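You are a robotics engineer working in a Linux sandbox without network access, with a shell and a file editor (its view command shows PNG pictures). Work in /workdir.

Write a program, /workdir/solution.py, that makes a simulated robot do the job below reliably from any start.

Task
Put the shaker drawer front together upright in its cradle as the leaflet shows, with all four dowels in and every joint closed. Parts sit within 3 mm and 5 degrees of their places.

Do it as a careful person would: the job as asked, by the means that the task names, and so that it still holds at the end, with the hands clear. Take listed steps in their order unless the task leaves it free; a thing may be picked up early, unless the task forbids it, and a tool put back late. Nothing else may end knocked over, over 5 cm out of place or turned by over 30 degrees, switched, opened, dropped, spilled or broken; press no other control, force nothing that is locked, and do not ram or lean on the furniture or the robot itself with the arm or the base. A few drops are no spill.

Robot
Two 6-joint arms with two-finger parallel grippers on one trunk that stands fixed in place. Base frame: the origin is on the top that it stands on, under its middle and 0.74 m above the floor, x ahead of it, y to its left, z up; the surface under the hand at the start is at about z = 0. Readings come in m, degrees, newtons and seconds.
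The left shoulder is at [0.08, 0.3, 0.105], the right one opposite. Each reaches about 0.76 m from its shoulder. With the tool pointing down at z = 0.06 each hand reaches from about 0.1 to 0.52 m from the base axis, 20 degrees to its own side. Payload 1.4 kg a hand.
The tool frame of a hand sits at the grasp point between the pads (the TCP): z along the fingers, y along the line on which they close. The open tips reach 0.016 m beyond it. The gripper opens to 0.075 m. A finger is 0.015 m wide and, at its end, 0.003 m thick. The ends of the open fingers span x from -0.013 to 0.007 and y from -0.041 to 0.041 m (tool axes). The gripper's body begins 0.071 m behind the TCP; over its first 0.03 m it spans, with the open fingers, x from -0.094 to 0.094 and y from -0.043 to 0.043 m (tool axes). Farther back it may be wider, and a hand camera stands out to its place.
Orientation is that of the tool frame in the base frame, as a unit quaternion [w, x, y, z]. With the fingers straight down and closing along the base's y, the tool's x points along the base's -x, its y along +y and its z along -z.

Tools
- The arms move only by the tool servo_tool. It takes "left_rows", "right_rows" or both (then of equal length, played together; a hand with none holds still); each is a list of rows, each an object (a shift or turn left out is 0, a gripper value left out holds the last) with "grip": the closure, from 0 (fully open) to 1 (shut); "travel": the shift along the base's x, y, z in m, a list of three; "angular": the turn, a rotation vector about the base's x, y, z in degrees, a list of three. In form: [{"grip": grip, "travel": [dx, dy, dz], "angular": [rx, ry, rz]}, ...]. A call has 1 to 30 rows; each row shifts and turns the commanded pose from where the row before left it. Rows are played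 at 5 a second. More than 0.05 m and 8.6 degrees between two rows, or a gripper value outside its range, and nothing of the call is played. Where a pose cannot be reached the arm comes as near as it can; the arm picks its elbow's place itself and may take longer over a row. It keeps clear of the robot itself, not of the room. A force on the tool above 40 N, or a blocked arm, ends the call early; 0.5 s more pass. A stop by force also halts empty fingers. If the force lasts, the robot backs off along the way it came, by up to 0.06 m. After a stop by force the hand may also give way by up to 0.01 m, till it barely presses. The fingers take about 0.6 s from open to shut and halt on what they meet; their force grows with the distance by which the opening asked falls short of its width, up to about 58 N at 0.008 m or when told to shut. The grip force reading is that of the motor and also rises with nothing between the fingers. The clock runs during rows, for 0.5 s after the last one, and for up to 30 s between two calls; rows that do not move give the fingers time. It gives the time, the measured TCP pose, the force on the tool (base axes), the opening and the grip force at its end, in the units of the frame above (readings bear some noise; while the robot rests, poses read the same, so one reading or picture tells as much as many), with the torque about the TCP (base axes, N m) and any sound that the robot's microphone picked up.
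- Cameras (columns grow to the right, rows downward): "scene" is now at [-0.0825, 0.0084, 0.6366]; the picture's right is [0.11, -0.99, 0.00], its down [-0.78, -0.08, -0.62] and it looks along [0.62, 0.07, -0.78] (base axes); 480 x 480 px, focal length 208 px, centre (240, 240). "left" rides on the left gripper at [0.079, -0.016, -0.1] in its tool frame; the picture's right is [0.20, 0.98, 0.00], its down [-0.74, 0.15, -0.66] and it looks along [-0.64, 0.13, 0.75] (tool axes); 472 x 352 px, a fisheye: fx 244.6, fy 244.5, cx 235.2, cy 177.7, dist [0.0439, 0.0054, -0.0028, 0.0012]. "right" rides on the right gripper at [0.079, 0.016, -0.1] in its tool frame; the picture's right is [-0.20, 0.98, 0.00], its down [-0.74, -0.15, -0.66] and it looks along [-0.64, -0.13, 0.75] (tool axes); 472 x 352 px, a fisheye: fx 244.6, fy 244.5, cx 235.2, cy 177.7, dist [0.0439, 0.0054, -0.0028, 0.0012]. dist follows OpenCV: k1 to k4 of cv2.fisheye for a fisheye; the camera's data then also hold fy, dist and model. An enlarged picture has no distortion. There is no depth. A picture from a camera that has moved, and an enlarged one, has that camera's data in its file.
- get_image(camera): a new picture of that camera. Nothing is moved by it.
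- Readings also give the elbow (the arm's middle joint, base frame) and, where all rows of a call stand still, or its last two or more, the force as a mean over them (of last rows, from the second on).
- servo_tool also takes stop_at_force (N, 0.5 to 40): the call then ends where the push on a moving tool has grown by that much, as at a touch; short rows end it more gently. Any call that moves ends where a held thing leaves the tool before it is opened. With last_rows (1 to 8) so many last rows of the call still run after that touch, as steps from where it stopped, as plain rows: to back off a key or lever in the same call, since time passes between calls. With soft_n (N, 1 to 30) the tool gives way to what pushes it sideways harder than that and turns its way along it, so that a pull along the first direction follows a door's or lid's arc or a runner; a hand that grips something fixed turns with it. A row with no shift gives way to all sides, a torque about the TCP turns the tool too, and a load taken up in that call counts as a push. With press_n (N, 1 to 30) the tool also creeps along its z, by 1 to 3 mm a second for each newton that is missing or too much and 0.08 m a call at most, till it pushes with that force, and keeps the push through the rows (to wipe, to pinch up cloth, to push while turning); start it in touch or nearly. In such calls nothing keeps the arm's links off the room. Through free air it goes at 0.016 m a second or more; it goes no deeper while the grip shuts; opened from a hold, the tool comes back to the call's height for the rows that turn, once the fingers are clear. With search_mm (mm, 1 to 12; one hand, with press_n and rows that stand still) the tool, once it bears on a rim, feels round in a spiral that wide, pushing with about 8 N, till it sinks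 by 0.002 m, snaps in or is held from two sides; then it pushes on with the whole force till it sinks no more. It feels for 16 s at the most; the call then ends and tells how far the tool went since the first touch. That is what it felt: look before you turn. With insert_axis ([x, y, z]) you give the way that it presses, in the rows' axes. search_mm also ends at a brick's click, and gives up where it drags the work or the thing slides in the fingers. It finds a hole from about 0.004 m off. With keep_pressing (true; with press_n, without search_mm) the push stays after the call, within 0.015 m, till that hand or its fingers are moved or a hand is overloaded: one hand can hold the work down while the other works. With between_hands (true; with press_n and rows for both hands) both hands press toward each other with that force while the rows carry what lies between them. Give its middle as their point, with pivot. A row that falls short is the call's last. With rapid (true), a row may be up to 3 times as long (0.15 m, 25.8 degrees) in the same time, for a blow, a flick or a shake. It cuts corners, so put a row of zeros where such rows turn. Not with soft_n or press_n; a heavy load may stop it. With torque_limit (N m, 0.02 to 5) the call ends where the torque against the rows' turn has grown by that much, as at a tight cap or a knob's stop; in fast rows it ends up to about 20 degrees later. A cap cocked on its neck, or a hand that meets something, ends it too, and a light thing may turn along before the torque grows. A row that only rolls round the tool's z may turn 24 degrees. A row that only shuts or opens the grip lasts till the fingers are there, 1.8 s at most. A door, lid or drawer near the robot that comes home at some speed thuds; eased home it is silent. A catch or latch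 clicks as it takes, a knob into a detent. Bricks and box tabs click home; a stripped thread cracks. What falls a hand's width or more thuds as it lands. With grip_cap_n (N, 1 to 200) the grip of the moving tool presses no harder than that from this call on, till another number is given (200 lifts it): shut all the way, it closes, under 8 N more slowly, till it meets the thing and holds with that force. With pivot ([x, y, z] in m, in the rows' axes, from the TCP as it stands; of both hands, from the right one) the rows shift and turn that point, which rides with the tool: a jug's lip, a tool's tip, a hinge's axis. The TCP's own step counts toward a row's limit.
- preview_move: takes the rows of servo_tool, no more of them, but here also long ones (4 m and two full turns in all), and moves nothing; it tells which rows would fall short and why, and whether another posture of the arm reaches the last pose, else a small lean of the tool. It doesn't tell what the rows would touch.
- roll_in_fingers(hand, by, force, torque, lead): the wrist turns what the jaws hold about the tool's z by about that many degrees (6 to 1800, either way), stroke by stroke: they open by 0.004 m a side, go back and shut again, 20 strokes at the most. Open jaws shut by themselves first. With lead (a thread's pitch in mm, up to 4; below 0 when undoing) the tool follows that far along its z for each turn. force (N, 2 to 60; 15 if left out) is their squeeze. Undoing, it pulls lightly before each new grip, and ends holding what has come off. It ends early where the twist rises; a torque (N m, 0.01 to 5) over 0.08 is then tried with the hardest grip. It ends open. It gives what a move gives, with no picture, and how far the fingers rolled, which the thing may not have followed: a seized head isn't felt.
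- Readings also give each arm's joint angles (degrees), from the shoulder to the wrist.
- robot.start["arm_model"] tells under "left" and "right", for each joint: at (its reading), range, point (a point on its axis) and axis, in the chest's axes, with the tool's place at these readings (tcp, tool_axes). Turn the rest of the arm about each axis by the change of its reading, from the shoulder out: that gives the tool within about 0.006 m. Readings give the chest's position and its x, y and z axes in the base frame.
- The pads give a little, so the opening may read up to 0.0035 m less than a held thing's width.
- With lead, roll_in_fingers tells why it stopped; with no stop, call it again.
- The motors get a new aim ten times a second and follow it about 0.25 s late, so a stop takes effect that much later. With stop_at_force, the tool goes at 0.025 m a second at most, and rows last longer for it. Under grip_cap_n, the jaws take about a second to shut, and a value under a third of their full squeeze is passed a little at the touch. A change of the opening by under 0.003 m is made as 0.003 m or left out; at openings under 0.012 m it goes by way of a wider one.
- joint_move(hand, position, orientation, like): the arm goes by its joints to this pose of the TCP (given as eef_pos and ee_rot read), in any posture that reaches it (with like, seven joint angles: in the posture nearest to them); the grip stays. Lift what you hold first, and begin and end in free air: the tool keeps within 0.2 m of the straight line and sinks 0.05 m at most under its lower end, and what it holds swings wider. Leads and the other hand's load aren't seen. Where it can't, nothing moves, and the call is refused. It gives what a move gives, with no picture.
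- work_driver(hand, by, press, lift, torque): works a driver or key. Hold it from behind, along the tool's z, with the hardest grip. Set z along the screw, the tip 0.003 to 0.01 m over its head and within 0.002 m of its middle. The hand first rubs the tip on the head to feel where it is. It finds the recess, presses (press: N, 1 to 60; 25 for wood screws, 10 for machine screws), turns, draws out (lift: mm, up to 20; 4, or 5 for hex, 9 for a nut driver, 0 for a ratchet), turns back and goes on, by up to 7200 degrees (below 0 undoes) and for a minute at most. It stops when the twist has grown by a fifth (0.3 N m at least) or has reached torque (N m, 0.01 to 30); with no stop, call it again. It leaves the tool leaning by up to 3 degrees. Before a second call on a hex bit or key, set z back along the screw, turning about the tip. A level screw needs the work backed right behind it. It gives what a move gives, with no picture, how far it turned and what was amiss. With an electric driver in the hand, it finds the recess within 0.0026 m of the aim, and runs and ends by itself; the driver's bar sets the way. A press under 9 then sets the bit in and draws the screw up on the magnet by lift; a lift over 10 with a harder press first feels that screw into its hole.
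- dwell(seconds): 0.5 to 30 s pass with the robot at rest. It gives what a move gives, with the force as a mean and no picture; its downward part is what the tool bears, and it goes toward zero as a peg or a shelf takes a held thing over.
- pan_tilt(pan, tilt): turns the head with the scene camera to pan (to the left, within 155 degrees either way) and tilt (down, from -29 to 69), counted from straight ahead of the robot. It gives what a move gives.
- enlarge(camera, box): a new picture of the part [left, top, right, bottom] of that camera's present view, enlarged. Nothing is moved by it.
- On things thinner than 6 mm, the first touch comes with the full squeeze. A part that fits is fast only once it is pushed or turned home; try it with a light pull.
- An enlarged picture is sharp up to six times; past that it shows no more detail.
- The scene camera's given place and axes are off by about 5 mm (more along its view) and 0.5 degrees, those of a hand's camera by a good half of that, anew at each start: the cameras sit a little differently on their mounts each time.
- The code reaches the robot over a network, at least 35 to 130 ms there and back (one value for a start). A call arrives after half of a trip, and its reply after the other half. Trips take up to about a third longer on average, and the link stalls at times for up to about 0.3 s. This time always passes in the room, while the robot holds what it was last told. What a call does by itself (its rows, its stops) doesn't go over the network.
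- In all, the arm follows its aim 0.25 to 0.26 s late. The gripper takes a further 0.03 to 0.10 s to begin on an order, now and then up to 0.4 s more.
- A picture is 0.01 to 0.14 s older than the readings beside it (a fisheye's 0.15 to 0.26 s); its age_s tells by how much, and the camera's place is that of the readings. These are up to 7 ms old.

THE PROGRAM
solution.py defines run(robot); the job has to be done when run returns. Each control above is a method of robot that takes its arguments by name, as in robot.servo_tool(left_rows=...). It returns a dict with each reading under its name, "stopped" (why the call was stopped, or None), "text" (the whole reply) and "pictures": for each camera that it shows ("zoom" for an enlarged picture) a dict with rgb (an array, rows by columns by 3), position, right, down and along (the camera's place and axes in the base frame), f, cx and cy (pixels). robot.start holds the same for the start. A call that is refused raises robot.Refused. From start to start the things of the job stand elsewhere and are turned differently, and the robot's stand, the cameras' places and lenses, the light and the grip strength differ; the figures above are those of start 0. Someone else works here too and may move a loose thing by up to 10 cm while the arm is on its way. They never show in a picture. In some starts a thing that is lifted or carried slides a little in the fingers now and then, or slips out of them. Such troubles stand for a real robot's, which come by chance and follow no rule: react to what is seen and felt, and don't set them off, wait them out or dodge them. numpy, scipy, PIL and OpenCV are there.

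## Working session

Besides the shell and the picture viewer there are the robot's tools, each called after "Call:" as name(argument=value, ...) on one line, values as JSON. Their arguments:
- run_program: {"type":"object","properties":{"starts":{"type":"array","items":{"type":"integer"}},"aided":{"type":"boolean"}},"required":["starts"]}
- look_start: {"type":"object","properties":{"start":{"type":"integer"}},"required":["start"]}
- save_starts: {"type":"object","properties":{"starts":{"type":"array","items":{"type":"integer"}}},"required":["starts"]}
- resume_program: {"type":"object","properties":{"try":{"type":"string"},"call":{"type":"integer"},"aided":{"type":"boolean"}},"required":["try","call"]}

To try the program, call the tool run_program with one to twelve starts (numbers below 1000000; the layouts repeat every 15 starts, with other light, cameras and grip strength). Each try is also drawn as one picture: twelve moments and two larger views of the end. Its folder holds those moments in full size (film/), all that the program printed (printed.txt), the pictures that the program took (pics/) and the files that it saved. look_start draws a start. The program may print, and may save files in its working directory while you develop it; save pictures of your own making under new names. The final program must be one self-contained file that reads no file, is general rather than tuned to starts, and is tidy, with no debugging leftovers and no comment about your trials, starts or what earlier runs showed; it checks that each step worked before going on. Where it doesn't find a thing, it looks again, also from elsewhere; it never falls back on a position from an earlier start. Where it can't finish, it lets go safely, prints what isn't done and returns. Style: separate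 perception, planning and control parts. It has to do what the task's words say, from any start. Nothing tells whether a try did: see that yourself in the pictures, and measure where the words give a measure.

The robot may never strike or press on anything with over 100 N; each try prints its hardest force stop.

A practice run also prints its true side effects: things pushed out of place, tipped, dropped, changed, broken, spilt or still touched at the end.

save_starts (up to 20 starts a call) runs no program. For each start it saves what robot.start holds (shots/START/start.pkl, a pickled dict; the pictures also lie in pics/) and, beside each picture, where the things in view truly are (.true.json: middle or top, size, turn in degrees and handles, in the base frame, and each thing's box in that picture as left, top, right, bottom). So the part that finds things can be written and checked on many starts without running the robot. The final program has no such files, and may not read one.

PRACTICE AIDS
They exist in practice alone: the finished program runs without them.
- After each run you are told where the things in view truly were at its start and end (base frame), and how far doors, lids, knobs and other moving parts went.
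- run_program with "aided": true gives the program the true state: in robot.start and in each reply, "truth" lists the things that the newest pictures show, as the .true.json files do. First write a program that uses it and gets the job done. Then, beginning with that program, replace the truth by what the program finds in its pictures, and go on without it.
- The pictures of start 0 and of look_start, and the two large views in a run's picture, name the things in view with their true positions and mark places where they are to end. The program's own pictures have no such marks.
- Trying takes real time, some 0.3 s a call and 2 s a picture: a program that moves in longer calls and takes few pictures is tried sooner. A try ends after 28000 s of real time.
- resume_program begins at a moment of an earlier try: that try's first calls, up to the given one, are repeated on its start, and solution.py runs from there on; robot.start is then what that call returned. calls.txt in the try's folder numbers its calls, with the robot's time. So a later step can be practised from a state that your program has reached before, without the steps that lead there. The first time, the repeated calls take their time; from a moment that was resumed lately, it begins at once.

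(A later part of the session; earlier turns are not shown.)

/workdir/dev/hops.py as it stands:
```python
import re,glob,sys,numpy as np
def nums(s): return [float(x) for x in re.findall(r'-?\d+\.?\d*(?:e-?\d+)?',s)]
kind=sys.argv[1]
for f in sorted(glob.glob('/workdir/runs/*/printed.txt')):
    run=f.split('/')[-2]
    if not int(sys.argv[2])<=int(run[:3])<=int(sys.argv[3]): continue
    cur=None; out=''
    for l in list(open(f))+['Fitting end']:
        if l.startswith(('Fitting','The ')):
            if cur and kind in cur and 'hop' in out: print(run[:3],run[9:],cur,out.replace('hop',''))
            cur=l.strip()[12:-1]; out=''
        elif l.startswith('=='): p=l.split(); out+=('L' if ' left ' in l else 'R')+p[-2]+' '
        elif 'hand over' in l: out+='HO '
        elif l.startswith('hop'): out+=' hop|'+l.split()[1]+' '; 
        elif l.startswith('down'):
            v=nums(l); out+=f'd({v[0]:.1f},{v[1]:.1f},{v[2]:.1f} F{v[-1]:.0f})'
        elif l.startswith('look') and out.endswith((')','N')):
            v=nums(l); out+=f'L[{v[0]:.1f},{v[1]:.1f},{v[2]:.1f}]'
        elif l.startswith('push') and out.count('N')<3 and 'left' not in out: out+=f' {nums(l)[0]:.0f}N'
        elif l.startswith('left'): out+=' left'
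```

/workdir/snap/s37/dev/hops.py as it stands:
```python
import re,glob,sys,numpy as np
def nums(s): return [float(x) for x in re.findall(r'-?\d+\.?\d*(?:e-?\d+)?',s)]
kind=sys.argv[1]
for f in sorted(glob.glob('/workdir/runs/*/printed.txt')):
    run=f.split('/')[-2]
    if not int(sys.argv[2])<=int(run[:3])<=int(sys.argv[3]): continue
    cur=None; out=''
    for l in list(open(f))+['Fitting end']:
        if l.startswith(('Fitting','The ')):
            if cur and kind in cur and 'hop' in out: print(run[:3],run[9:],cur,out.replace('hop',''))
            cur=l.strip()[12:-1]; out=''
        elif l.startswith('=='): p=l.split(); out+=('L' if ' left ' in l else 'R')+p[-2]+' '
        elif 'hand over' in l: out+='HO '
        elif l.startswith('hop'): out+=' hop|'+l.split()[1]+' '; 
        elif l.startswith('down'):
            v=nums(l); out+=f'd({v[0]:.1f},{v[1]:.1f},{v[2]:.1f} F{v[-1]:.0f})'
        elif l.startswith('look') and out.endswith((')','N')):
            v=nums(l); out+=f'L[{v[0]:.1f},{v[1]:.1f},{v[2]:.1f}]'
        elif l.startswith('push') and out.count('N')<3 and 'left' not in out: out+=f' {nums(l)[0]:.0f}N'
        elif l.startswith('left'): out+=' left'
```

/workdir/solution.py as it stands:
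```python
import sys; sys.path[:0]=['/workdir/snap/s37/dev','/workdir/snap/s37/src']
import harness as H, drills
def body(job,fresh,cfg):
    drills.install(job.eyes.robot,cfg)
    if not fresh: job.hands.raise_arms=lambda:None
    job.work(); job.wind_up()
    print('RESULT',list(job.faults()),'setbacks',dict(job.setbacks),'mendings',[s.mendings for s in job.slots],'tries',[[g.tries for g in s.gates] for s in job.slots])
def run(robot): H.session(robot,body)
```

Call:
run_program(starts=[118,119,120,121,122,123])

```text
start 118: the program ran to its end; ended at 1769 s after 977 calls; force stops 0; side effects: none; picture: runs/037_start118/film.png
truly, at the start (base frame, m): grooved rail middle [0.208, 0.342, 0.025], turned -100.0 degrees; grooved rail middle [0.153, -0.159, 0.025], turned -92.0 degrees; middle muntin middle [0.495, 0.423, 0.064], turned -77.0 degrees; end stile middle [0.476, 0.506, 0.064], turned -77.0 degrees; inset panel middle [0.441, -0.313, 0.06], turned -72.0 degrees; wooden dowel middle [0.242, -0.234, 0.025], turned 3.0 degrees; end stile middle [0.513, 0.34, 0.064], turned 103.0 degrees; inset panel middle [0.521, -0.287, 0.06], turned -72.0 degrees; wooden dowel middle [0.24, -0.194, 0.025], turned 3.0 degrees; wooden dowel middle [0.244, -0.274, 0.025], turned 3.0 degrees; panel holder middle [0.481, -0.3, 0.013], turned -72.0 degrees; dowel holder middle [0.241, -0.214, 0.01], turned -87.0 degrees; stile holder middle [0.495, 0.423, 0.01], turned -77.0 degrees; leaflet middle [0.535, 0.051, 0.133], turned -87.0 degrees
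truly, at the end (base frame, m): grooved rail middle [0.33, 0.061, 0.037], turned 90.0 degrees; grooved rail middle [0.33, 0.062, 0.177], turned -90.0 degrees; middle muntin middle [0.33, 0.06, 0.107], turned -90.0 degrees; end stile middle [0.33, 0.226, 0.107], turned -90.0 degrees; inset panel middle [0.33, 0.139, 0.106], turned 90.0 degrees; end stile middle [0.33, -0.104, 0.107], turned 90.0 degrees; inset panel middle [0.33, -0.019, 0.106], turned -90.0 degrees
  -0.7  2.2  0.   0.2  2. ] h [19.7 19.4] lean [ 0.1 -0.  -0.2] F [-0.4 -1.  -2.3]
  [908] fit tool 0.5mm 0.09° | lea:0.94/16 cra:0.87/133 rai:0.90/61 rai*:0.90/143 pan:0.97/30 dow:0.97/28 sti:0.77/38 sti:0.93/28
look [-0.2  0.1  2.3 -0.2  0.5  2. ] h [19.8 19.5] lean [ 0.1 -0.1 -0.1] F [-0.4 -1.  -2.3]
down [-1.2 -0.3 -5.3 -1.2 -0.5 -6.1] h [12.2 11.4] lean [ 0.  -0.1  0. ] F [ 2.1 -1.1 -1.1]
@909 entered
push 3 F [ 2.2 -3.2  2.9] off [0.2 0.4 1. ]
  [914] fit tool 0.4mm 0.16° | lea:0.96/25 cra:0.88/153 rai:0.92/70 rai*:0.96/136 pan:0.97/29 dow:0.97/28 sti:0.86/20 sti:0.84/18
look [ -0.8   0.3 -16.8  -0.8  -0.3 -17.1] h [0.7 0.4] lean [-0.2 -0.   0.1] F [ 2.2 -3.2  2.9]
  [921] fit tool 1.0mm 0.08° | lea:0.98/49 cra:0.87/147 rai:0.94/63 rai:0.96/290 pan:0.95/63 dow:0.98/41 sti:0.89/45 sti:0.90/19
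left [-1.1  0.4 -0.4 -0.1 -0.2 -0.1]
press ('left', 30, array([ 3. ,  0. , 10.6]))
shut 0.0 [-2.2  0.8 -2.2] 46.3
  [925] fit tool 1.4mm 0.25° | cra:0.91/10 rai:0.83/63 sti:0.96/27
  [929] fit tool 0.2mm 0.11° | lea:0.91/10 cra:0.67/56 rai:0.96/22 rai:0.96/175 sti:0.97/36 sti:0.94/32 mun:0.92/11
  [935] fit tool 0.1mm 0.15° | cra:0.66/58 rai:0.96/22 rai:0.96/168 sti:0.97/30 sti:0.94/35 mun:0.92/12
push 3.0 F [-0.7  0.5  4.3] off [ 0.5 -0.2  1.2]
push 28 F [-0.6  0.5 24.8] off [-0.4  0.9 -0.4]
  [945] fit tool 0.3mm 0.13° | lea:0.94/15 cra:0.69/51 rai:0.96/27 rai:0.96/177 sti:0.98/46 sti:0.97/28
press ('right', 30, array([ 3. ,  0. , 10.6]))
shut 0.0 [-0.1  0.6 -2. ] 46.6
  [949] fit tool 1.1mm 0.35° | lea:0.95/20 cra:0.90/19 rai:0.92/12 rai:0.98/50 pan:0.93/13
  [953] fit tool 1.2mm 0.27° | lea:0.94/17 cra:0.71/67 rai:0.97/37 rai:0.98/158 pan:0.96/26 mun:0.90/9 sti:0.87/30
  [958] fit tool 0.5mm 0.06° | lea:0.94/16 cra:0.72/67 rai:0.97/37 rai:0.99/150 pan:0.96/23 mun:0.91/10 sti:0.88/32
push 3.0 F [0.8 1.1 4.2] off [ 0.3 -0.3  2.1]
push 28 F [-0.5  0.3 25.1] off [ 1.9 -0.9  1.4]
  [967] fit tool 0.5mm 0.05° | lea:0.95/20 cra:0.81/84 rai:0.97/34 rai:0.96/156 pan:0.97/28 mun:0.90/9 sti:0.90/28
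pressed [-1.2  0.4 -0.4  0.  -0.1 -0. ] [0.6 0.2]
@967 stock
  [977] fit | lea:0.97/39 cra:0.90/291 rai:0.99/115 rai:0.99/306 sti:0.98/47 pan:0.97/36 dow:0.97/69 sti:0.93/27 mun:0.96/47 sti:0.89/27
stock dowel[-0.4 -0.1 -1.9  1.6  0.1 -0.2] dowel[-0.7 -0.  -1.1  1.3 -0.   0.2]  rail[-1.3  0.5 -0.5  0.  -0.1 -0.1]
RESULT [] setbacks {} mendings [0, 0, 0, 0, 0, 1, 0, 0, 1, 0, 0] tries [[1], [1], [1], [1], [1], [1], [1, 1], [1, 1], [2], [1], [1]]
@977 end
3447 s real

start 119: the program ran to its end; ended at 2256 s after 1226 calls; force stops 0; side effects: none; picture: runs/037_start119/film.png
truly, at the start (base frame, m): grooved rail middle [0.253, 0.374, 0.025], turned -97.0 degrees; grooved rail middle [0.197, -0.259, 0.025], turned -99.0 degrees; middle muntin middle [0.485, 0.454, 0.064], turned -93.0 degrees; end stile middle [0.49, 0.539, 0.064], turned -93.0 degrees; inset panel middle [0.498, -0.297, 0.06], turned -81.0 degrees; wooden dowel middle [0.318, -0.255, 0.025], turned -15.0 degrees; wooden dowel middle [0.298, -0.332, 0.025], turned -15.0 degrees; end stile middle [0.48, 0.369, 0.064], turned 87.0 degrees; inset panel middle [0.581, -0.283, 0.06], turned -81.0 degrees; wooden dowel middle [0.308, -0.294, 0.025], turned -15.0 degrees; wooden dowel middle [0.287, -0.371, 0.025], turned -15.0 degrees; dowel holder middle [0.303, -0.313, 0.01], turned -105.0 degrees; panel holder middle [0.54, -0.29, 0.013], turned -81.0 degrees; stile holder middle [0.485, 0.454, 0.01], turned -93.0 degrees; leaflet middle [0.577, 0.074, 0.133], turned -95.0 degrees
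truly, at the end (base frame, m): grooved rail middle [0.38, 0.061, 0.037], turned 90.0 degrees; grooved rail middle [0.38, 0.061, 0.177], turned -90.0 degrees; middle muntin middle [0.38, 0.061, 0.107], turned -90.0 degrees; end stile middle [0.38, 0.226, 0.107], turned -90.0 degrees; inset panel middle [0.38, 0.14, 0.106], turned 90.0 degrees; end stile middle [0.38, -0.104, 0.107], turned 90.0 degrees; inset panel middle [0.38, -0.019, 0.106], turned 90.0 degrees
:0.89/26 rai:0.98/170 pan:0.74/65 sti:0.90/9 mun:0.70/9 sti:0.97/28
  [1149] fit tool 0.3mm 0.07° ?leaflet:0.23 | cra:0.88/40 rai:0.93/26 rai:0.96/164 pan:0.73/61 mun:0.64/10 sti:0.97/30
push 3.0 F [ 0.9 -0.4  3.1] off [0.5 0.3 2.2]
push 28 F [ 0.3 -0.8 24.7] off [ 0.3 -1.1  1.7]
  [1158] fit tool 0.4mm 0.12° ?leaflet:0.35 | cra:0.87/46 rai:0.90/38 rai:0.96/167 pan:0.82/72 sti:0.90/9 sti:0.96/25
pressed [-0.7  0.7 -1.1  0.  -0.2 -0.1] [1.6 0.6]
@1158 stock
  [1169] fit | lea:0.96/51 cra:0.95/291 rai:0.99/199 rai:0.97/434 sti:0.97/33 pan:0.97/71 dow:0.96/51 sti:0.80/43 mun:0.86/58 sti:0.97/32
stock dowel[-0.6  0.1 -2.   0.1 -0.2  0.2] dowel[-1.  -0.1 -1.9  1.5  1.5  0. ]  rail[-0.8  0.7 -0.9  0.1 -0.1 -0.1]
The top rail is not home yet.
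press ('left', 30, array([ 3. ,  0. , 10.6]))
shut 0.0 [ 0.4  0.  -0.1] 46.1
  [1172] fit tool 0.8mm 0.20° | lea:0.94/16 cra:0.90/9 rai:0.95/65 sti:0.89/17
  [1176] fit tool 0.1mm 0.15° | lea:0.94/15 cra:0.75/31 rai:0.98/45 rai:0.97/172 sti:0.96/22 sti:0.97/39 mun:0.91/10
  [1181] fit tool 0.8mm 0.26° | lea:0.93/13 cra:0.73/29 rai:0.96/48 rai:0.96/169 sti:0.95/21 sti:0.98/41 mun:0.92/11
push 3.0 F [-1.6 -0.2  1.4] off [-0.6 -0.3  1. ]
push 28 F [-0.4 -0.1 24. ] off [-1.3  0.5  1.1]
  [1190] fit tool 0.1mm 0.11° | lea:0.95/19 cra:0.89/44 rai:0.98/44 rai:0.96/177 sti:0.96/23 sti:0.97/36 mun:0.90/9
press ('right', 30, array([ 3. ,  0. , 10.6]))
shut 0.0 [ 0.8 -1.2  0.1] 46.4
  [1194] fit tool 0.8mm 0.18° ?leaflet:0.34 | rai:0.76/16 rai:0.95/55 pan:0.68/33 sti:0.91/10
  [1198] fit tool 0.4mm 0.14° ?leaflet:0.24 | cra:0.91/31 rai:0.97/28 rai:0.97/172 pan:0.80/65 sti:0.90/9 sti:0.97/28
  [1204] fit tool 0.8mm 0.15° ?leaflet:0.23 | cra:0.88/31 rai:0.90/28 rai:0.96/160 pan:0.75/60 sti:0.90/9 mun:0.80/9 sti:0.97/30
push 3.0 F [-1.9 -0.6  1.2] off [ 1.3 -0.4  1.9]
push 28 F [ 0.3 -1.5 25.2] off [ 0.9 -0.7  1.3]
  [1215] fit tool 0.5mm 0.27° ?leaflet:0.42 | cra:0.87/45 rai:0.95/41 rai:0.98/166 pan:0.81/73 sti:0.90/9 sti:0.96/23
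pressed [-1.   0.5 -0.9  0.1 -0.1 -0.1] [1.  0.7]
@1215 stock
  [1226] fit | lea:0.94/52 cra:0.95/289 rai:1.00/205 rai:0.99/433 sti:0.97/33 pan:0.99/71 dow:0.98/51 sti:0.79/46 mun:0.95/58 sti:0.97/32
stock dowel[-0.6  0.1 -2.   0.1 -0.2  0.2] dowel[-1.  -0.1 -1.9  1.5  1.5  0. ]  rail[-1.   0.5 -0.9  0.1 -0.1 -0.1]
RESULT [] setbacks {'the first panel does not go in': 1} mendings [0, 0, 0, 0, 0, 0, 0, 0, 0, 1, 1] tries [[1], [1], [1], [1], [1], [1], [6, 5], [1, 1], [1], [1], [1]]
@1226 end
4294 s real

start 120: the program ran to its end; ended at 1898 s after 1032 calls; force stops 0; side effects: none; picture: runs/037_start120/film.png
truly, at the start (base frame, m): grooved rail middle [0.222, 0.306, 0.025], turned -99.0 degrees; grooved rail middle [0.249, -0.206, 0.025], turned -94.0 degrees; middle muntin middle [0.548, 0.423, 0.064], turned -66.0 degrees; end stile middle [0.513, 0.501, 0.064], turned -66.0 degrees; inset panel middle [0.461, -0.28, 0.06], turned -105.0 degrees; wooden dowel middle [0.359, -0.264, 0.025], turned -17.0 degrees; wooden dowel middle [0.335, -0.341, 0.025], turned -17.0 degrees; end stile middle [0.582, 0.345, 0.064], turned 114.0 degrees; inset panel middle [0.542, -0.301, 0.06], turned -105.0 degrees; wooden dowel middle [0.347, -0.303, 0.025], turned -17.0 degrees; wooden dowel middle [0.323, -0.379, 0.025], turned -17.0 degrees; dowel holder middle [0.341, -0.322, 0.01], turned -107.0 degrees; panel holder middle [0.501, -0.291, 0.013], turned -105.0 degrees; stile holder middle [0.548, 0.423, 0.01], turned -66.0 degrees; leaflet middle [0.575, 0.041, 0.133], turned -84.0 degrees
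truly, at the end (base frame, m): grooved rail middle [0.38, 0.061, 0.037], turned 90.0 degrees; grooved rail middle [0.38, 0.061, 0.177], turned -90.0 degrees; middle muntin middle [0.38, 0.061, 0.107], turned -90.0 degrees; end stile middle [0.381, 0.226, 0.107], turned -90.0 degrees; inset panel middle [0.38, -0.018, 0.106], turned -90.0 degrees; end stile middle [0.38, -0.104, 0.107], turned 90.0 degrees; inset panel middle [0.38, 0.141, 0.106], turned -90.0 degrees
truly, parts that move: kitchen light switch turns from -25 (shut) to 25 (open) degrees: 25 at the start, 25 to 25 on the way, 25 at the end
 1. ]
push 12 F [ 3.1  0.9 10.5] off [-0.1  0.5  2.9]
  [962] fit tool 0.7mm 0.08° | lea:0.94/31 cra:0.93/198 rai:0.90/101 rai*:0.97/153 sti:0.98/43 sti:0.93/14 pan:0.97/38 dow:0.95/19 sti:0.93/14
look [ -0.6  -0.7 -11.4  -0.6   0.1 -16.6] h [5.7 0.7] lean [-0.4 -0.9 -0.1] F [ 3.1  0.9 10.5]
rock
  [968] fit tool 0.3mm 0.12° | lea:0.94/32 cra:0.93/193 rai:0.92/99 rai*:0.96/151 sti:0.98/43 sti:0.92/12 pan:0.97/38 dow:0.95/19 sti:0.87/14
look [ -1.   -0.4 -13.7  -1.    0.2 -16.4] h [3.5 0.8] lean [-0.3 -0.5 -0.1] F [-2.  -2.6  5.1]
  [975] fit tool 1.5mm 0.17° | lea:0.95/39 cra:0.93/137 rai:0.92/63 rai:0.98/218 sti:0.98/57 sti:0.93/44 pan:0.98/41 dow:0.95/19 sti:0.87/14
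left [-0.9  0.5 -2.3 -0.1 -0.5  0.2]
press ('left', 35, array([ 3. ,  0. , 10.6]))
shut 0.0 [ 0.1  0.7 -0.8] 44.7
  [980] fit tool 1.2mm 0.25° | rai:0.89/63 sti:0.96/25
  [984] fit tool 0.5mm 0.15° | lea:0.83/11 cra:0.85/45 rai:0.97/31 rai:0.98/168 sti:0.97/32 sti:0.96/24 mun:0.93/27
  [990] fit tool 0.7mm 0.16° | lea:0.83/11 cra:0.80/45 rai:0.97/31 rai:0.99/164 sti:0.97/28 sti:0.96/24 mun:0.96/27
push 3.0 F [ 0.2 -0.5  3.4] off [-0.   0.3  1.3]
push 28 F [ 0.7  0.7 25.8] off [ 2.5  0.5 -1.4]
  moved rail [-0.1 -0.2  1.3 -0.1  0.3 -0. ]
  [1000] fit tool 0.7mm 0.07° | lea:0.83/11 cra:0.95/43 rai:0.97/30 rai:0.99/170 sti:0.98/40 sti:0.95/18 mun:0.94/15
press ('right', 30, array([ 3. ,  0. , 10.6]))
shut 0.0 [-1.   0.5  1.9] 44.0
  [1004] fit tool 2.5mm 0.56° | lea:0.95/18 cra:0.87/14 rai:0.91/10 rai:0.86/57 pan:0.96/24
  [1008] fit tool 1.4mm 0.21° | lea:0.97/33 cra:0.81/46 rai:0.95/41 rai:0.97/167 pan:0.96/53 mun:0.85/12 sti:0.89/27 dow:0.92/12
  [1013] fit tool 0.6mm 0.14° | lea:0.97/31 cra:0.83/46 rai:0.98/41 rai:0.95/161 pan:0.98/51 mun:0.86/13 sti:0.97/29 dow:0.92/12
push 3.0 F [0.  1.4 3.7] off [-0.4 -1.   1.4]
push 28 F [-0.6 -0.5 25.1] off [-4.3  2.1  0.4]
  [1022] fit tool 0.6mm 0.14° | lea:0.97/36 cra:0.86/64 rai:0.95/37 rai:0.97/162 pan:0.96/55 sti:0.96/25 dow:0.94/15
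pressed [-1.1  0.2 -0.7 -0.  -0.1  0.1] [0.9 0.5]
@1022 stock
  [1032] fit | lea:0.98/48 cra:0.94/217 rai:0.99/115 rai:0.98/282 sti:0.98/50 pan:0.99/66 dow:0.98/40 sti:0.94/17 mun:0.92/38 sti:0.95/19
stock dowel[-0.8  0.2 -1.8 -0.5  0.3 -0.2] dowel[-0.4 -0.9 -1.8  0.8  1.1 -0.6]  rail[-1.1  0.2 -0.8 -0.  -0.1  0.1]
RESULT [] setbacks {'the panel does not show where it was': 1} mendings [0, 0, 0, 0, 0, 0, 0, 0, 0, 2, 0] tries [[1], [1], [1], [1], [1], [1], [1, 1], [2, 1], [1], [1], [1]]
@1032 end
3719 s real

start 121: the program ran to its end; ended at 1877 s after 1038 calls; force stops 0; side effects: none; picture: runs/037_start121/film.png
truly, at the start (base frame, m): grooved rail middle [0.291, 0.389, 0.025], turned -89.0 degrees; grooved rail middle [0.168, -0.18, 0.025], turned -90.0 degrees; middle muntin middle [0.531, 0.448, 0.064], turned -61.0 degrees; end stile middle [0.489, 0.522, 0.064], turned -61.0 degrees; inset panel middle [0.472, -0.277, 0.06], turned -92.0 degrees; wooden dowel middle [0.303, -0.253, 0.025], turned 0.0 degrees; wooden dowel middle [0.303, -0.333, 0.025], turned 0.0 degrees; end stile middle [0.572, 0.374, 0.064], turned 119.0 degrees; inset panel middle [0.556, -0.28, 0.06], turned -92.0 degrees; wooden dowel middle [0.303, -0.293, 0.025], turned 0.0 degrees; wooden dowel middle [0.303, -0.373, 0.025], turned 0.0 degrees; dowel holder middle [0.303, -0.313, 0.01], turned -90.0 degrees; panel holder middle [0.514, -0.278, 0.013], turned -92.0 degrees; stile holder middle [0.531, 0.448, 0.01], turned -61.0 degrees; leaflet middle [0.562, 0.047, 0.133], turned -94.0 degrees
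truly, at the end (base frame, m): grooved rail middle [0.38, 0.061, 0.037], turned 90.0 degrees; grooved rail middle [0.38, 0.061, 0.177], turned -90.0 degrees; middle muntin middle [0.38, 0.062, 0.107], turned -90.0 degrees; end stile middle [0.38, 0.226, 0.107], turned -90.0 degrees; inset panel middle [0.38, 0.141, 0.106], turned -90.0 degrees; end stile middle [0.38, -0.104, 0.107], turned 90.0 degrees; inset panel middle [0.38, -0.018, 0.106], turned -90.0 degrees
truly, parts that move: kitchen light switch turns from -25 (shut) to 25 (open) degrees: 25 at the start, 25 to 25 on the way, 25 at the end
.93/41 sti:0.88/32 sti:0.93/29 pan:0.98/61
look [-0.1 -0.3  2.6 -0.1 -0.   2.4] h [19.6 19.4] lean [-0.3 -0.  -0.1] F [ 2.  -1.6 -0.4]
down [-0.1 -0.7 -4.3 -0.1 -1.2 -4.2] h [12.7 12.8] lean [-0.1  0.   0.1] F [ 2.8 -1.1 -1. ]
down [-0.5 -0.  -5.9 -0.5 -0.5 -5.8] h [11.1 11.2] lean [-0.1  0.   0.1] F [ 3.1 -1.4 -0.1]
@972 entered
push 3 F [ 4.2 -1.1  2.4] off [-1.2 -0.4  0.9]
  [977] fit tool 1.0mm 0.28° | lea:0.94/16 cra:0.91/136 rai*:0.97/138 rai:0.90/59 dow:0.95/20 sti:0.94/15 sti:0.94/16 pan:0.98/59
look [ -0.2  -0.7 -16.3  -0.2  -0.3 -16.9] h [0.7 0.1] lean [ 0.1 -0.1 -0.1] F [ 4.2 -1.1  2.4]
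  [984] fit tool 0.2mm 0.28° | lea:0.96/27 cra:0.88/124 rai:0.97/256 rai:0.88/51 pan:0.99/73 dow:0.92/51 sti:0.91/43 sti:0.94/16
left [-0.4  0.5 -0.3  0.  -0.2 -0.1]
press ('left', 30, array([ 3. ,  0. , 10.6]))
shut 0.0 [ 1.1 -1.   1. ] 41.5
  [988] fit tool 1.1mm 0.20° | cra:0.91/10 rai:0.99/66 sti:0.97/29
  [992] fit tool 0.6mm 0.18° | lea:0.92/12 cra:0.71/30 rai:0.98/181 rai:0.94/15 sti:0.98/47 sti:0.97/29 mun:0.91/10
  [997] fit tool 0.2mm 0.05° | lea:0.91/10 cra:0.74/30 rai:0.98/176 rai:0.94/15 sti:0.95/43 sti:0.97/32 mun:0.92/11
push 3.0 F [ 0.  -0.3  2.7] off [-0.5  0.2  1.1]
push 28 F [-0.2  0.3 24.5] off [-2.4 -0.1 -0.3]
  [1006] fit tool 0.8mm 0.11° | lea:0.94/15 cra:0.84/36 rai:0.97/181 rai:0.94/15 sti:0.98/52 sti:0.97/28 mun:0.90/9
press ('right', 30, array([ 3. ,  0. , 10.6]))
shut 0.0 [-0.2  1.2  0.5] 41.6
  [1010] fit tool 2.4mm 0.27° | lea:0.95/19 cra:0.92/11 rai:0.82/54 rai:0.93/13 pan:0.90/38 sti:0.91/10
  [1014] fit tool 0.6mm 0.13° | lea:0.96/25 cra:0.85/25 rai:0.95/175 rai:0.95/20 pan:0.94/69 mun:0.80/9 sti:0.93/27
  [1019] fit tool 1.1mm 0.28° | lea:0.96/22 cra:0.92/25 rai:0.93/166 rai:0.95/20 pan:0.98/64 mun:0.91/10 sti:0.97/31
push 3.0 F [-1.  -0.6  1.7] off [-0.2  0.8  1.4]
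push 28 F [-0.2 -0.8 27.4] off [-0.6  2.3 -3.9]
  [1028] fit tool 0.2mm 0.22° | lea:0.96/27 cra:0.81/67 rai:0.99/172 rai:0.96/25 pan:0.95/73 sti:0.96/25
pressed [-0.4  0.5 -0.4  0.  -0.1 -0. ] [0.5 0.2]
@1028 stock
  [1038] fit | lea:0.97/32 cra:0.92/329 rai:0.99/334 rai:0.99/127 sti:0.98/52 pan:0.99/69 dow:0.98/53 sti:0.96/24 mun:0.89/37 sti:0.95/21
stock dowel[-0.4  0.2 -2.   1.2 -0.5  1.1] dowel[-0.5 -0.4 -2.   0.1  1.3  0.3]  rail[-0.4  0.5 -0.5  0.  -0.1 -0. ]
RESULT [] setbacks {'the panel does not show where it was': 1} mendings [0, 0, 0, 0, 0, 1, 0, 0, 1, 1, 0] tries [[1], [1], [1], [1], [1], [1], [2, 2], [1, 1], [2], [1], [1]]
@1038 end
3682 s real

start 122: the program ran to its end; ended at 1750 s after 974 calls; force stops 0; side effects: none; picture: runs/037_start122/film.png
truly, at the start (base frame, m): grooved rail middle [0.206, 0.398, 0.025], turned -109.0 degrees; grooved rail middle [0.166, -0.171, 0.025], turned -84.0 degrees; middle muntin middle [0.423, 0.434, 0.064], turned -107.0 degrees; end stile middle [0.449, 0.515, 0.064], turned -107.0 degrees; inset panel middle [0.484, -0.281, 0.06], turned -75.0 degrees; wooden dowel middle [0.26, -0.174, 0.025], turned 32.0 degrees; wooden dowel middle [0.302, -0.242, 0.025], turned 32.0 degrees; end stile middle [0.398, 0.353, 0.064], turned 73.0 degrees; inset panel middle [0.565, -0.258, 0.06], turned -75.0 degrees; wooden dowel middle [0.281, -0.208, 0.025], turned 32.0 degrees; wooden dowel middle [0.323, -0.276, 0.025], turned 32.0 degrees; panel holder middle [0.525, -0.269, 0.013], turned -75.0 degrees; dowel holder middle [0.292, -0.225, 0.01], turned -58.0 degrees; stile holder middle [0.423, 0.434, 0.01], turned -107.0 degrees; leaflet middle [0.564, 0.067, 0.133], turned -92.0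 degrees
truly, at the end (base frame, m): grooved rail middle [0.33, 0.06, 0.037], turned 90.0 degrees; grooved rail middle [0.33, 0.06, 0.177], turned -90.0 degrees; middle muntin middle [0.33, 0.06, 0.107], turned -90.0 degrees; end stile middle [0.33, 0.225, 0.107], turned -90.0 degrees; inset panel middle [0.33, 0.139, 0.106], turned 90.0 degrees; end stile middle [0.33, -0.105, 0.107], turned 90.0 degrees; inset panel middle [0.33, -0.02, 0.106], turned -90.0 degrees
sti:0.97/30 sti:0.96/27 dow:0.96/26 sti:0.96/26
look [ -0.8  -0.4 -12.5  -0.9  -0.2 -16.8] h [4.9 0.6] lean [ 0.1 -0.8 -0. ] F [-2.  -2.5  6.6]
rock
  [910] fit tool 0.5mm 0.12° | lea:0.96/25 cra:0.81/144 rai:0.96/108 rai*:0.98/143 sti:0.93/28 sti:0.96/27 dow:0.96/25 sti:0.96/26
look [ -0.9  -0.9 -15.   -0.9  -0.2 -16.7] h [2.4 0.7] lean [ 0.1 -0.3 -0.1] F [-1.7 -1.1  7.7]
  [917] fit tool 1.8mm 0.23° | lea:0.98/49 cra:0.78/137 rai:0.99/100 rai:0.94/285 sti:0.97/61 sti:0.94/47 dow:0.95/18 sti:0.96/26
left [ 0.1  0.7 -1.6 -0.1 -0.5  0.1]
press ('left', 35, array([ 3. ,  0. , 10.6]))
shut 0.0 [-0.1  0.4  0.1] 42.2
  [922] fit tool 1.3mm 0.22° | lea:0.92/11 rai:0.60/9 rai:0.98/63 sti:0.89/18 sti:0.45/10
  [926] fit tool 0.9mm 0.18° | lea:0.92/11 cra:0.70/46 rai:0.88/51 rai:0.97/170 sti:0.94/31 sti:0.97/34 mun:0.93/13 sti:0.30/9
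  [931] fit tool 0.3mm 0.06° | lea:0.90/9 cra:0.73/47 rai:0.96/51 rai:0.98/163 sti:0.94/30 sti:0.95/36 mun:0.93/13
push 3.0 F [ 1.2 -0.8  5.1] off [0.4 0.5 1. ]
push 28 F [ 0.   1.1 27.1] off [-1.5  1.6 -1.7]
  moved rail [ 0.2 -0.2  1.  -0.   0.3  0.1]
  [940] fit tool 0.4mm 0.07° | lea:0.93/14 cra:0.80/44 rai:0.89/52 rai:0.96/172 sti:0.92/24 sti:0.97/30 mun:0.92/11 sti:0.30/9
press ('right', 30, array([ 3. ,  0. , 10.6]))
shut 0.0 [0.9 0.6 1.2] 41.5
  [944] fit tool 1.6mm 0.27° ?leaflet:0.30 | cra:0.92/24 rai:0.86/21 rai:0.96/50 pan:0.69/25 sti:0.92/11 mun:0.75/11
  [948] fit tool 1.2mm 0.18° ?leaflet:0.27 | cra:0.81/62 rai:0.97/73 rai:0.97/161 pan:0.90/28 sti:0.92/11 mun:0.80/14 sti:0.95/37
  moved leaflet [ 1.3  1.5 -2.5 -0.  -0.5  0.8]
  [954] fit tool 0.2mm 0.10° ?leaflet:0.46 | cra:0.75/64 rai:0.96/73 rai:0.95/151 pan:0.85/26 sti:0.92/11 mun:0.73/14 sti:0.95/40 dow:0.91/10
push 3.0 F [0.  0.4 2.4] off [-0.3 -0.6  1.1]
push 28 F [-1.4  0.3 22.9] off [-0.9  1.2  0.1]
  [963] fit tool 0.4mm 0.22° ?leaflet:0.44 | cra:0.86/73 rai:0.97/63 rai:0.97/156 pan:0.82/32 sti:0.91/10 mun:0.79/13 sti:0.97/34 dow:0.95/18
pressed [ 0.5  0.5 -0.6  0.  -0.1  0.1] [0.8 0.4]
@963 stock
  [974] fit | lea:0.97/60 cra:0.92/308 rai:0.99/214 rai:0.99/425 sti:0.97/39 pan:0.98/58 dow:0.98/64 sti:0.87/46 mun:0.92/78 sti:0.86/48
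stock dowel[ 0.4  0.5 -2.   0.3  0.5  0.6] dowel[ 1.  -0.7 -1.2  1.1  0.5  0.6]  rail[ 0.6  0.5 -0.7  0.  -0.1  0.1]
RESULT [] setbacks {'there is no part within reach for the second panel': 2} mendings [0, 0, 0, 0, 0, 1, 0, 0, 0, 0, 0] tries [[1], [1], [1], [1], [1], [1], [1, 1], [1, 1], [1], [1], [2]]
@974 end
3514 s real

start 123: the program ran to its end; ended at 2670 s after 1467 calls; force stops 0; side effects: none; picture: runs/037_start123/film.png
truly, at the start (base frame, m): grooved rail middle [0.142, -0.084, 0.025], turned -91.0 degrees; grooved rail middle [0.1, -0.559, 0.025], turned -96.0 degrees; middle muntin middle [0.443, 0.144, 0.064], turned -77.0 degrees; end stile middle [0.424, 0.227, 0.064], turned -77.0 degrees; inset panel middle [0.364, -0.588, 0.06], turned -105.0 degrees; wooden dowel middle [0.262, -0.628, 0.025], turned 9.0 degrees; end stile middle [0.462, 0.061, 0.064], turned 103.0 degrees; inset panel middle [0.445, -0.609, 0.06], turned -105.0 degrees; wooden dowel middle [0.268, -0.668, 0.025], turned 9.0 degrees; stile holder middle [0.443, 0.144, 0.01], turned -77.0 degrees; dowel holder middle [0.259, -0.608, 0.01], turned -81.0 degrees; panel holder middle [0.404, -0.598, 0.013], turned -105.0 degrees
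truly, at the end (base frame, m): grooved rail middle [0.28, -0.24, 0.037], turned -90.0 degrees; grooved rail middle [0.281, -0.241, 0.177], turned 90.0 degrees; middle muntin middle [0.28, -0.24, 0.107], turned -90.0 degrees; end stile middle [0.281, -0.075, 0.107], turned -90.0 degrees; inset panel middle [0.28, -0.16, 0.106], turned 90.0 degrees; end stile middle [0.28, -0.406, 0.107], turned 90.0 degrees; inset panel middle [0.28, -0.32, 0.106], turned 90.0 degrees
truly, parts that move: dining light switch turns from -25 (shut) to 25 (open) degrees: 25 at the start, 25 to 25 on the way, 25 at the end; kitchen light switch turns from -25 (shut) to 25 (open) degrees: 25 at the start, 25 to 25 on the way, 25 at the end
17 sti:0.93/39 mun:0.90/19 sti:0.90/9
  [1386] fit tool 1.3mm 0.16° | lea:0.60/52 cra:0.94/69 rai:0.90/51 rai:0.99/138 sti:0.90/9 dow:0.94/17 sti:0.92/38 mun:0.89/18 sti:0.90/9
push 3.0 F [ 0.7 -1.2  5.6] off [0.5 0.4 1.2]
push 28 F [-0.8  1.4 22.5] off [ 1.7  0.1 -2. ]
  moved rail [ 0.  -0.1  2.  -0.2  0.7  0. ]
  [1397] fit tool 0.5mm 0.24° | lea:0.68/64 cra:0.92/85 rai:0.89/53 rai:0.99/154 sti:0.90/9 dow:0.94/17 sti:0.94/32 sti:0.91/10
pressed [ 0.9 -0.3 -1.2 -0.5  0.2  0.2] [0.8 1.7]
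@1397 stock
  [1407] fit | lea:0.98/62 cra:0.98/263 rai:0.97/153 rai:0.99/287 sti:0.94/34 pan:0.98/44 dow:0.94/15 sti:0.92/37 mun:0.94/46 sti:0.95/36
stock dowel[-0.2  0.2 -2.   0.2  0.1  0.6] dowel[ 1.3  0.1 -2.   0.2 -0.5 -0.5]  rail[ 0.9 -0.4 -1.1 -0.6  0.1  0.2]
The top rail is not home yet.
press ('right', 40, array([ 3. ,  0. , 10.6]))
shut 0.0 [-0.6  0.2  0.1] 45.9
  [1410] fit tool 0.6mm 0.09° | rai:0.89/37 pan:0.93/14 dow:0.86/20
  [1414] fit tool 0.2mm 0.05° | lea:0.93/14 rai:0.98/120 pan:0.95/21 dow:0.87/29 sti:0.96/25 cra:0.93/13 rai:0.97/31
  [1421] fit tool 0.6mm 0.25° | lea:0.93/14 rai:0.96/113 pan:0.95/19 dow:0.90/28 sti:0.93/27 cra:0.93/13 rai:0.97/31
push 3.0 F [-0.4  0.4  3.5] off [ 0.3 -0.6  1.1]
push 28 F [ 0.8  0.2 25.5] off [-0.6  1.9 -0.3]
  [1432] fit tool 0.5mm 0.06° | lea:0.93/14 rai:0.95/118 pan:0.97/28 dow:0.90/30 sti:0.92/23 cra:0.94/16 rai:0.94/31
press ('right', 35, array([ 3. ,  0. , 10.6]))
shut 0.0 [ 0.7 -0.9  0.1] 45.5
  [1435] fit tool 0.7mm 0.17° | rai:0.92/35 sti:0.84/18
  [1439] fit tool 1.3mm 0.28° | lea:0.97/39 rai:0.98/104 sti:0.96/27 sti:0.94/33 cra:0.94/62 rai:0.86/35
  [1447] fit tool 0.5mm 0.14° | lea:0.97/39 rai:0.97/102 sti:0.96/27 sti:0.94/34 cra:0.94/62 rai:0.85/33
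push 3.0 F [-1.2  2.   4.2] off [ 0.8 -0.8  1.5]
push 28 F [-1.   0.  24.7] off [ 0.6 -3.5 -0.4]
  [1457] fit tool 0.8mm 0.09° | lea:0.93/41 rai:0.98/156 sti:0.97/29 sti:0.91/31 cra:0.94/78 rai:0.82/32
pressed [ 0.5 -0.4 -0.4 -0.6 -0.1  0.2] [0.6 0.2]
@1457 stock
  [1467] fit | lea:0.98/63 cra:0.98/265 rai:0.96/156 rai:0.99/288 sti:0.91/34 pan:0.98/45 dow:0.94/15 sti:0.92/37 mun:0.94/48 sti:0.95/36
stock dowel[-0.2  0.2 -2.   0.2  0.1  0.6] dowel[ 1.3  0.1 -2.   0.2 -0.5 -0.5]  rail[ 0.5 -0.4 -0.7 -0.6  0.   0.2]
RESULT [] setbacks {'the rail is another way round than it seemed': 1, 'the second panel does not go in': 1} mendings [0, 0, 0, 0, 0, 0, 0, 0, 0, 0, 1] tries [[1], [1], [1], [1], [1], [3], [2, 1], [8, 7], [1], [1], [1]]
@1467 end
5010 s real
```

```bash
cd /workdir && cp final.py solution.py && cp final.py bak/final_037.py && cp -r snap/s37/src bak/src_037 && python dev/hops.py panel 37 37 | sed 's/ |/\n     |/g' | cut -c1-200; python dev/hops.py muntin 37 37 | cut -c1-300;  python dev/hops.py "upper dowel" 37 37 | cut -c1-300; python dev/hops.py "top rail" 37 37 | cut -c1-300
```

```text
037 118 first panel R135 
     |0 d(1.4,-0.1,-10.8 F2)L[0.2,0.0,-11.0]
     |1 d(-0.6,0.1,1.8 F-1)d(-0.2,0.6,-4.7 F-1)L[1.9,0.5,-7.4] 3NL[2.4,0.3,-7.9] left
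037 118 second panel R140 HO 
     |0 d(-0.5,0.0,-8.7 F2)L[0.2,0.3,-9.0]
     |1 d(0.5,-0.6,-5.9 F-1)L[0.2,-0.3,-6.2] 3NL[-3.3,-0.3,-7.4] 7NL[-2.9,-0.2,-7.7] left
037 119 first panel R125 
     |0 d(0.2,-0.4,-6.2 F1)L[0.1,0.5,-6.2]
     |1 d(1.1,-1.5,-3.3 F-2)d(0.8,-1.6,-6.2 F1)L[2.5,0.4,-7.6]
     |0 d(-3.3,1.3,-8.8 F1)L[-3.1,1.9,-9.6]
     |1 d(-1.2,0.4,1.1 F-1)d(-1.7,0.1,1.0 F-0)L[0.1,2.9,0.8]
     |0 d(-1.0,1.0,-0.0 F3)d(-5.7,4.3,-0.3 F4)L[-0.9,4.0,-5.2]
     |1 
     |0 d(-1.9,0.3,-6.1 F1)L[-1.8,0.8,-6.0]
     |1 d(0.1,-0.3,-0.1 F-2)d(0.8,-1.0,-5.7 F1)L[1.7,0.3,-5.8]
037 119 first panel 
     |0 d(-1.8,0.1,-0.7 F3)d(-3.1,1.7,-0.6 F4)L[-0.2,1.7,-3.4]
     |0 d(-3.5,0.7,-6.6 F1)L[-3.4,0.2,-7.0]
     |1 d(-0.7,-0.1,0.6 F0)d(-0.7,0.1,-5.0 F-1)L[0.1,0.5,-4.8] 3NL[-0.3,0.6,-9.2] left
037 119 second panel R125 
     |0 d(-0.5,-0.2,-8.8 F1)L[0.1,-0.2,-9.1]
     |1 d(0.2,1.0,-8.0 F0)L[-0.2,1.2,-7.9] left
037 120 first panel R130 
     |0 d(0.0,-0.2,-7.6 F0)L[-0.1,-0.0,-7.7]
     |1 d(-0.8,0.3,0.7 F-2)d(-0.4,-0.3,-9.5 F1)L[1.6,-0.3,-11.7] 3NL[1.4,0.5,-7.6] 7NL[1.4,0.4,-7.7] left
037 120 second panel R120 
     |0 d(-3.8,3.6,0.7 F3)L[-1.4,2.1,0.1]
     |0 d(0.5,-0.8,-8.2 F1)L[0.8,-0.8,-8.4]
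     |1 d(-0.0,1.3,-7.1 F-1)L[-1.4,1.4,-7.5] 3NL[0.9,0.2,-8.5] left
037 121 first panel R130 
     |0 d(0.2,-0.1,-7.5 F1)L[-0.0,0.1,-7.6]
     |1 d(-0.5,-0.7,1.0 F-4)d(-0.4,-0.4,-5.2 F-1)L[0.7,-0.0,-8.6]
     |0 d(0.8,-0.6,-6.4 F1)L[0.1,0.1,-6.5]
     |1 d(-1.1,-0.6,1.6 F0)d(-2.2,0.1,-5.1 F-2)L[-0.4,0.4,-6.2] 3NL[1.0,0.3,-7.6] left
037 121 second panel R120 
     |0 d(1.1,-0.7,-6.8 F1)L[1.1,-0.6,-6.9]
     |1 d(-0.7,1.1,-5.3 F1)L[-0.7,1.1,-5.5] 3NL[0.7,-0.4,-8.9] left
037 122 first panel R135 
     |0 d(0.1,0.2,-7.3 F2)L[0.3,-0.1,-6.8]
     |1 d(-0.4,0.0,-3.8 F-3)d(-1.3,-0.7,-4.3 F-4)L[0.3,0.5,-5.2] 3NL[4.1,0.1,-8.1] left
037 122 second panel R155 HO 
     |0 d(-0.7,-0.1,-9.2 F2)L[-0.5,-0.4,-9.2]
     |1 d(1.2,-0.1,-4.6 F-3)L[0.3,0.3,-4.9] 3NL[-0.7,-0.6,-8.7] left
037 123 first panel R160 HO 
     |0 
     |0 d(1.0,-1.1,-12.3 F0)L[-0.5,-0.4,-13.2]
     |1 d(-0.9,-0.7,-8.3 F2)L[-0.6,-1.4,-9.0] 3NL[0.8,-0.6,-8.6] left
037 123 second panel R130 HO 
     |0 d(-0.7,-1.6,-6.9 F2)L[-0.4,-1.1,-7.6]
     |1 
     |0 d(-0.3,0.6,-8.4 F-0)L[-0.6,0.3,-8.8]
     |1 d(0.4,-0.0,0.1 F-3)d(4.2,-0.2,1.1 F-2)L[4.0,0.8,1.7]
     |0 d(1.3,0.5,-10.1 F1)L[0.2,0.4,-9.9]
     |1 d(2.6,-0.5,8.3 F-2)L[2.7,1.6,9.1]
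     |0 d(4.5,4.1,0.2 F2)L[2.8,3.8,-1.8]
     |0 d(-0.9,-0.4,-7.5 F1)L[0.0,-0.4,-4.7]
037 123 second panel 
     |0 d(0.2,-2.0,-9.1 F1)L[-0.5,-0.4,-10.0]
     |1 d(2.6,0.9,2.7 F2)L[2.2,2.1,2.5]
     |0 d(0.6,0.1,-9.7 F-0)L[0.1,0.4,-9.8]
     |1 d(10.9,0.4,9.4 F0)L[10.8,1.6,9.5]
     |0 d(-0.4,-0.2,-7.9 F1)L[-0.3,0.1,-8.1]
     |1 
     |1 d(-1.5,-1.3,-4.6 F-6)L[-2.4,0.0,-4.0] left
037 118 muntin L165  |0 d(0.7,0.4,-4.7 F1) 3NL[-0.6,-0.1,-8.4] left
037 119 muntin L160  |0 d(-0.3,0.7,-7.2 F1) 3NL[-0.6,-0.1,-8.5] left
037 120 muntin L150  |0 d(-0.0,0.7,-4.7 F0) 3NL[-0.9,0.1,-8.4] left
037 121 muntin L155  |0 d(-1.5,0.7,-2.8 F0)d(-1.9,0.2,-5.7 F1) 3NL[-2.6,-0.1,-8.2] left
037 122 muntin L160  |0 d(0.4,0.3,-6.2 F0) 3NL[0.2,-0.2,-8.3] left
037 123 muntin R130  |0 d(0.5,2.2,-1.1 F2)d(0.7,3.6,-1.3 F8)L[0.6,1.2,-1.1] |0 d(-0.8,5.6,-0.1 F3)d(-1.5,9.4,-0.0 F4)L[-0.6,9.5,-0.9] |0 d(-3.1,0.4,-2.1 F0)d(-2.0,0.2,-6.0 F0) 3NL[-2.1,0.4,-7.9] left
037 118 first upper dowel L145  |0 d(0.2,2.1,-2.0 F3)d(0.1,7.5,-2.4 F4)L[-1.1,7.3,-9.4] |0 d(0.3,-0.4,-7.6 F0) 13NL[-0.0,0.1,-13.7] 19NL[-0.0,0.1,-14.0] left
037 118 second upper dowel R150  |0 d(-0.3,-0.3,-1.4 F3)d(-0.9,0.6,-3.4 F5)L[-0.4,0.0,-3.1] 13NL[0.2,0.1,-16.6] 13NL[0.4,0.0,-16.8] 19NL[0.5,-0.5,-18.7] left
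037 119 first upper dowel L130  |0 d(1.0,0.5,-4.5 F1)d(0.8,-0.1,-7.8 F0) 13NL[-0.0,0.5,-15.5] 19NL[0.1,0.6,-15.7] left
037 119 second upper dowel R150  |0 d(-0.7,0.7,-2.1 F4)d(-1.5,1.7,-2.6 F4)L[-0.4,0.5,-2.5] 13NL[-0.4,0.2,-12.3] 13NL[-0.3,0.1,-14.1] 19NL[-0.1,-0.3,-16.4] left
037 120 first upper dowel L125  |0 d(0.1,0.2,-4.7 F1)d(0.2,-0.4,-7.9 F1) 13NL[0.1,0.4,-16.5] 19NL[-0.2,0.2,-16.5] left
037 120 second upper dowel R150  |0 d(0.1,0.0,-1.9 F4)d(-0.7,2.2,-2.5 F5)L[-0.7,0.6,-3.2] 13NL[-0.1,-0.2,-13.3] 13NL[-0.0,-0.3,-15.8] 19NL[0.3,-0.4,-17.5] left
037 121 first upper dowel R120  |0 d(-0.5,0.4,-1.8 F4)d(-1.0,0.6,-1.7 F3)L[-0.6,0.1,-2.4] 13NL[-5.1,2.6,-12.5] |0 d(-0.4,-0.5,-10.5 F0) 13NL[-2.1,3.2,-26.7] 19NL[-3.8,2.9,-8.9] left
037 121 second upper dowel R150  |0 d(-0.4,0.1,-1.7 F4)d(-0.5,1.3,-2.0 F5)L[-0.5,0.1,-1.9] 13NL[-0.2,0.1,-15.8] 13NL[-0.1,0.0,-15.8] 19NL[0.1,-0.0,-16.0] left
037 122 first upper dowel L145  |0 d(0.6,0.2,-6.5 F1) 13NL[-1.0,0.2,-19.2] left
037 122 second upper dowel R155  |0 d(-0.2,-0.0,-2.2 F2)d(-0.8,0.5,-2.7 F5)L[-0.1,0.3,-2.5] 13NL[-0.1,-0.2,-14.2] 13NL[0.3,-0.3,-16.4] 19NL[0.2,-0.4,-18.5] left
037 123 first upper dowel R155  |0 d(-0.4,0.4,-3.8 F1)d(-0.3,-0.2,-7.2 F1) 13NL[-0.1,-0.3,-17.1] 19NL[-0.2,-0.4,-18.0] 26NL[-0.5,-0.3,-18.2] left
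037 123 second upper dowel R145  |0 d(0.2,-0.3,-6.3 F1) 13NL[-1.0,-0.4,-15.7] 19NL[-0.7,-0.4,-16.1] left
037 118 top rail L30  |0 d(-1.2,-0.3,-5.3 F-1) 3NL[-0.8,0.3,-16.8] left
037 119 top rail L30  |0 d(0.9,0.4,-5.0 F0) 3NL[-0.2,-0.8,-11.2] 7NL[-0.8,-0.5,-11.6] 12NL[-0.6,-0.2,-12.4] left
037 120 top rail R30  |0 d(0.1,0.4,-6.9 F-3) 3NL[-1.3,-0.3,-10.6] 7NL[-1.1,-0.4,-11.0] 12NL[-0.6,-0.7,-11.4] left
037 121 top rail L30  |0 d(-0.1,-0.7,-4.3 F-1)d(-0.5,-0.0,-5.9 F-0) 3NL[-0.2,-0.7,-16.3] left
037 122 top rail R30  |0 d(-1.8,2.0,0.9 F2)d(-2.4,2.0,0.7 F3)L[-2.5,2.5,0.5] |0 d(-0.4,-0.5,-8.9 F-1) 3NL[-1.2,-0.4,-11.2] 7NL[-1.2,-0.2,-11.4] 12NL[-0.8,-0.4,-12.5] left
037 123 top rail R30  |0 d(-0.9,0.8,-6.4 F-1) 3NL[0.2,-0.1,-12.0] 7NL[0.5,1.0,-11.8] left
```

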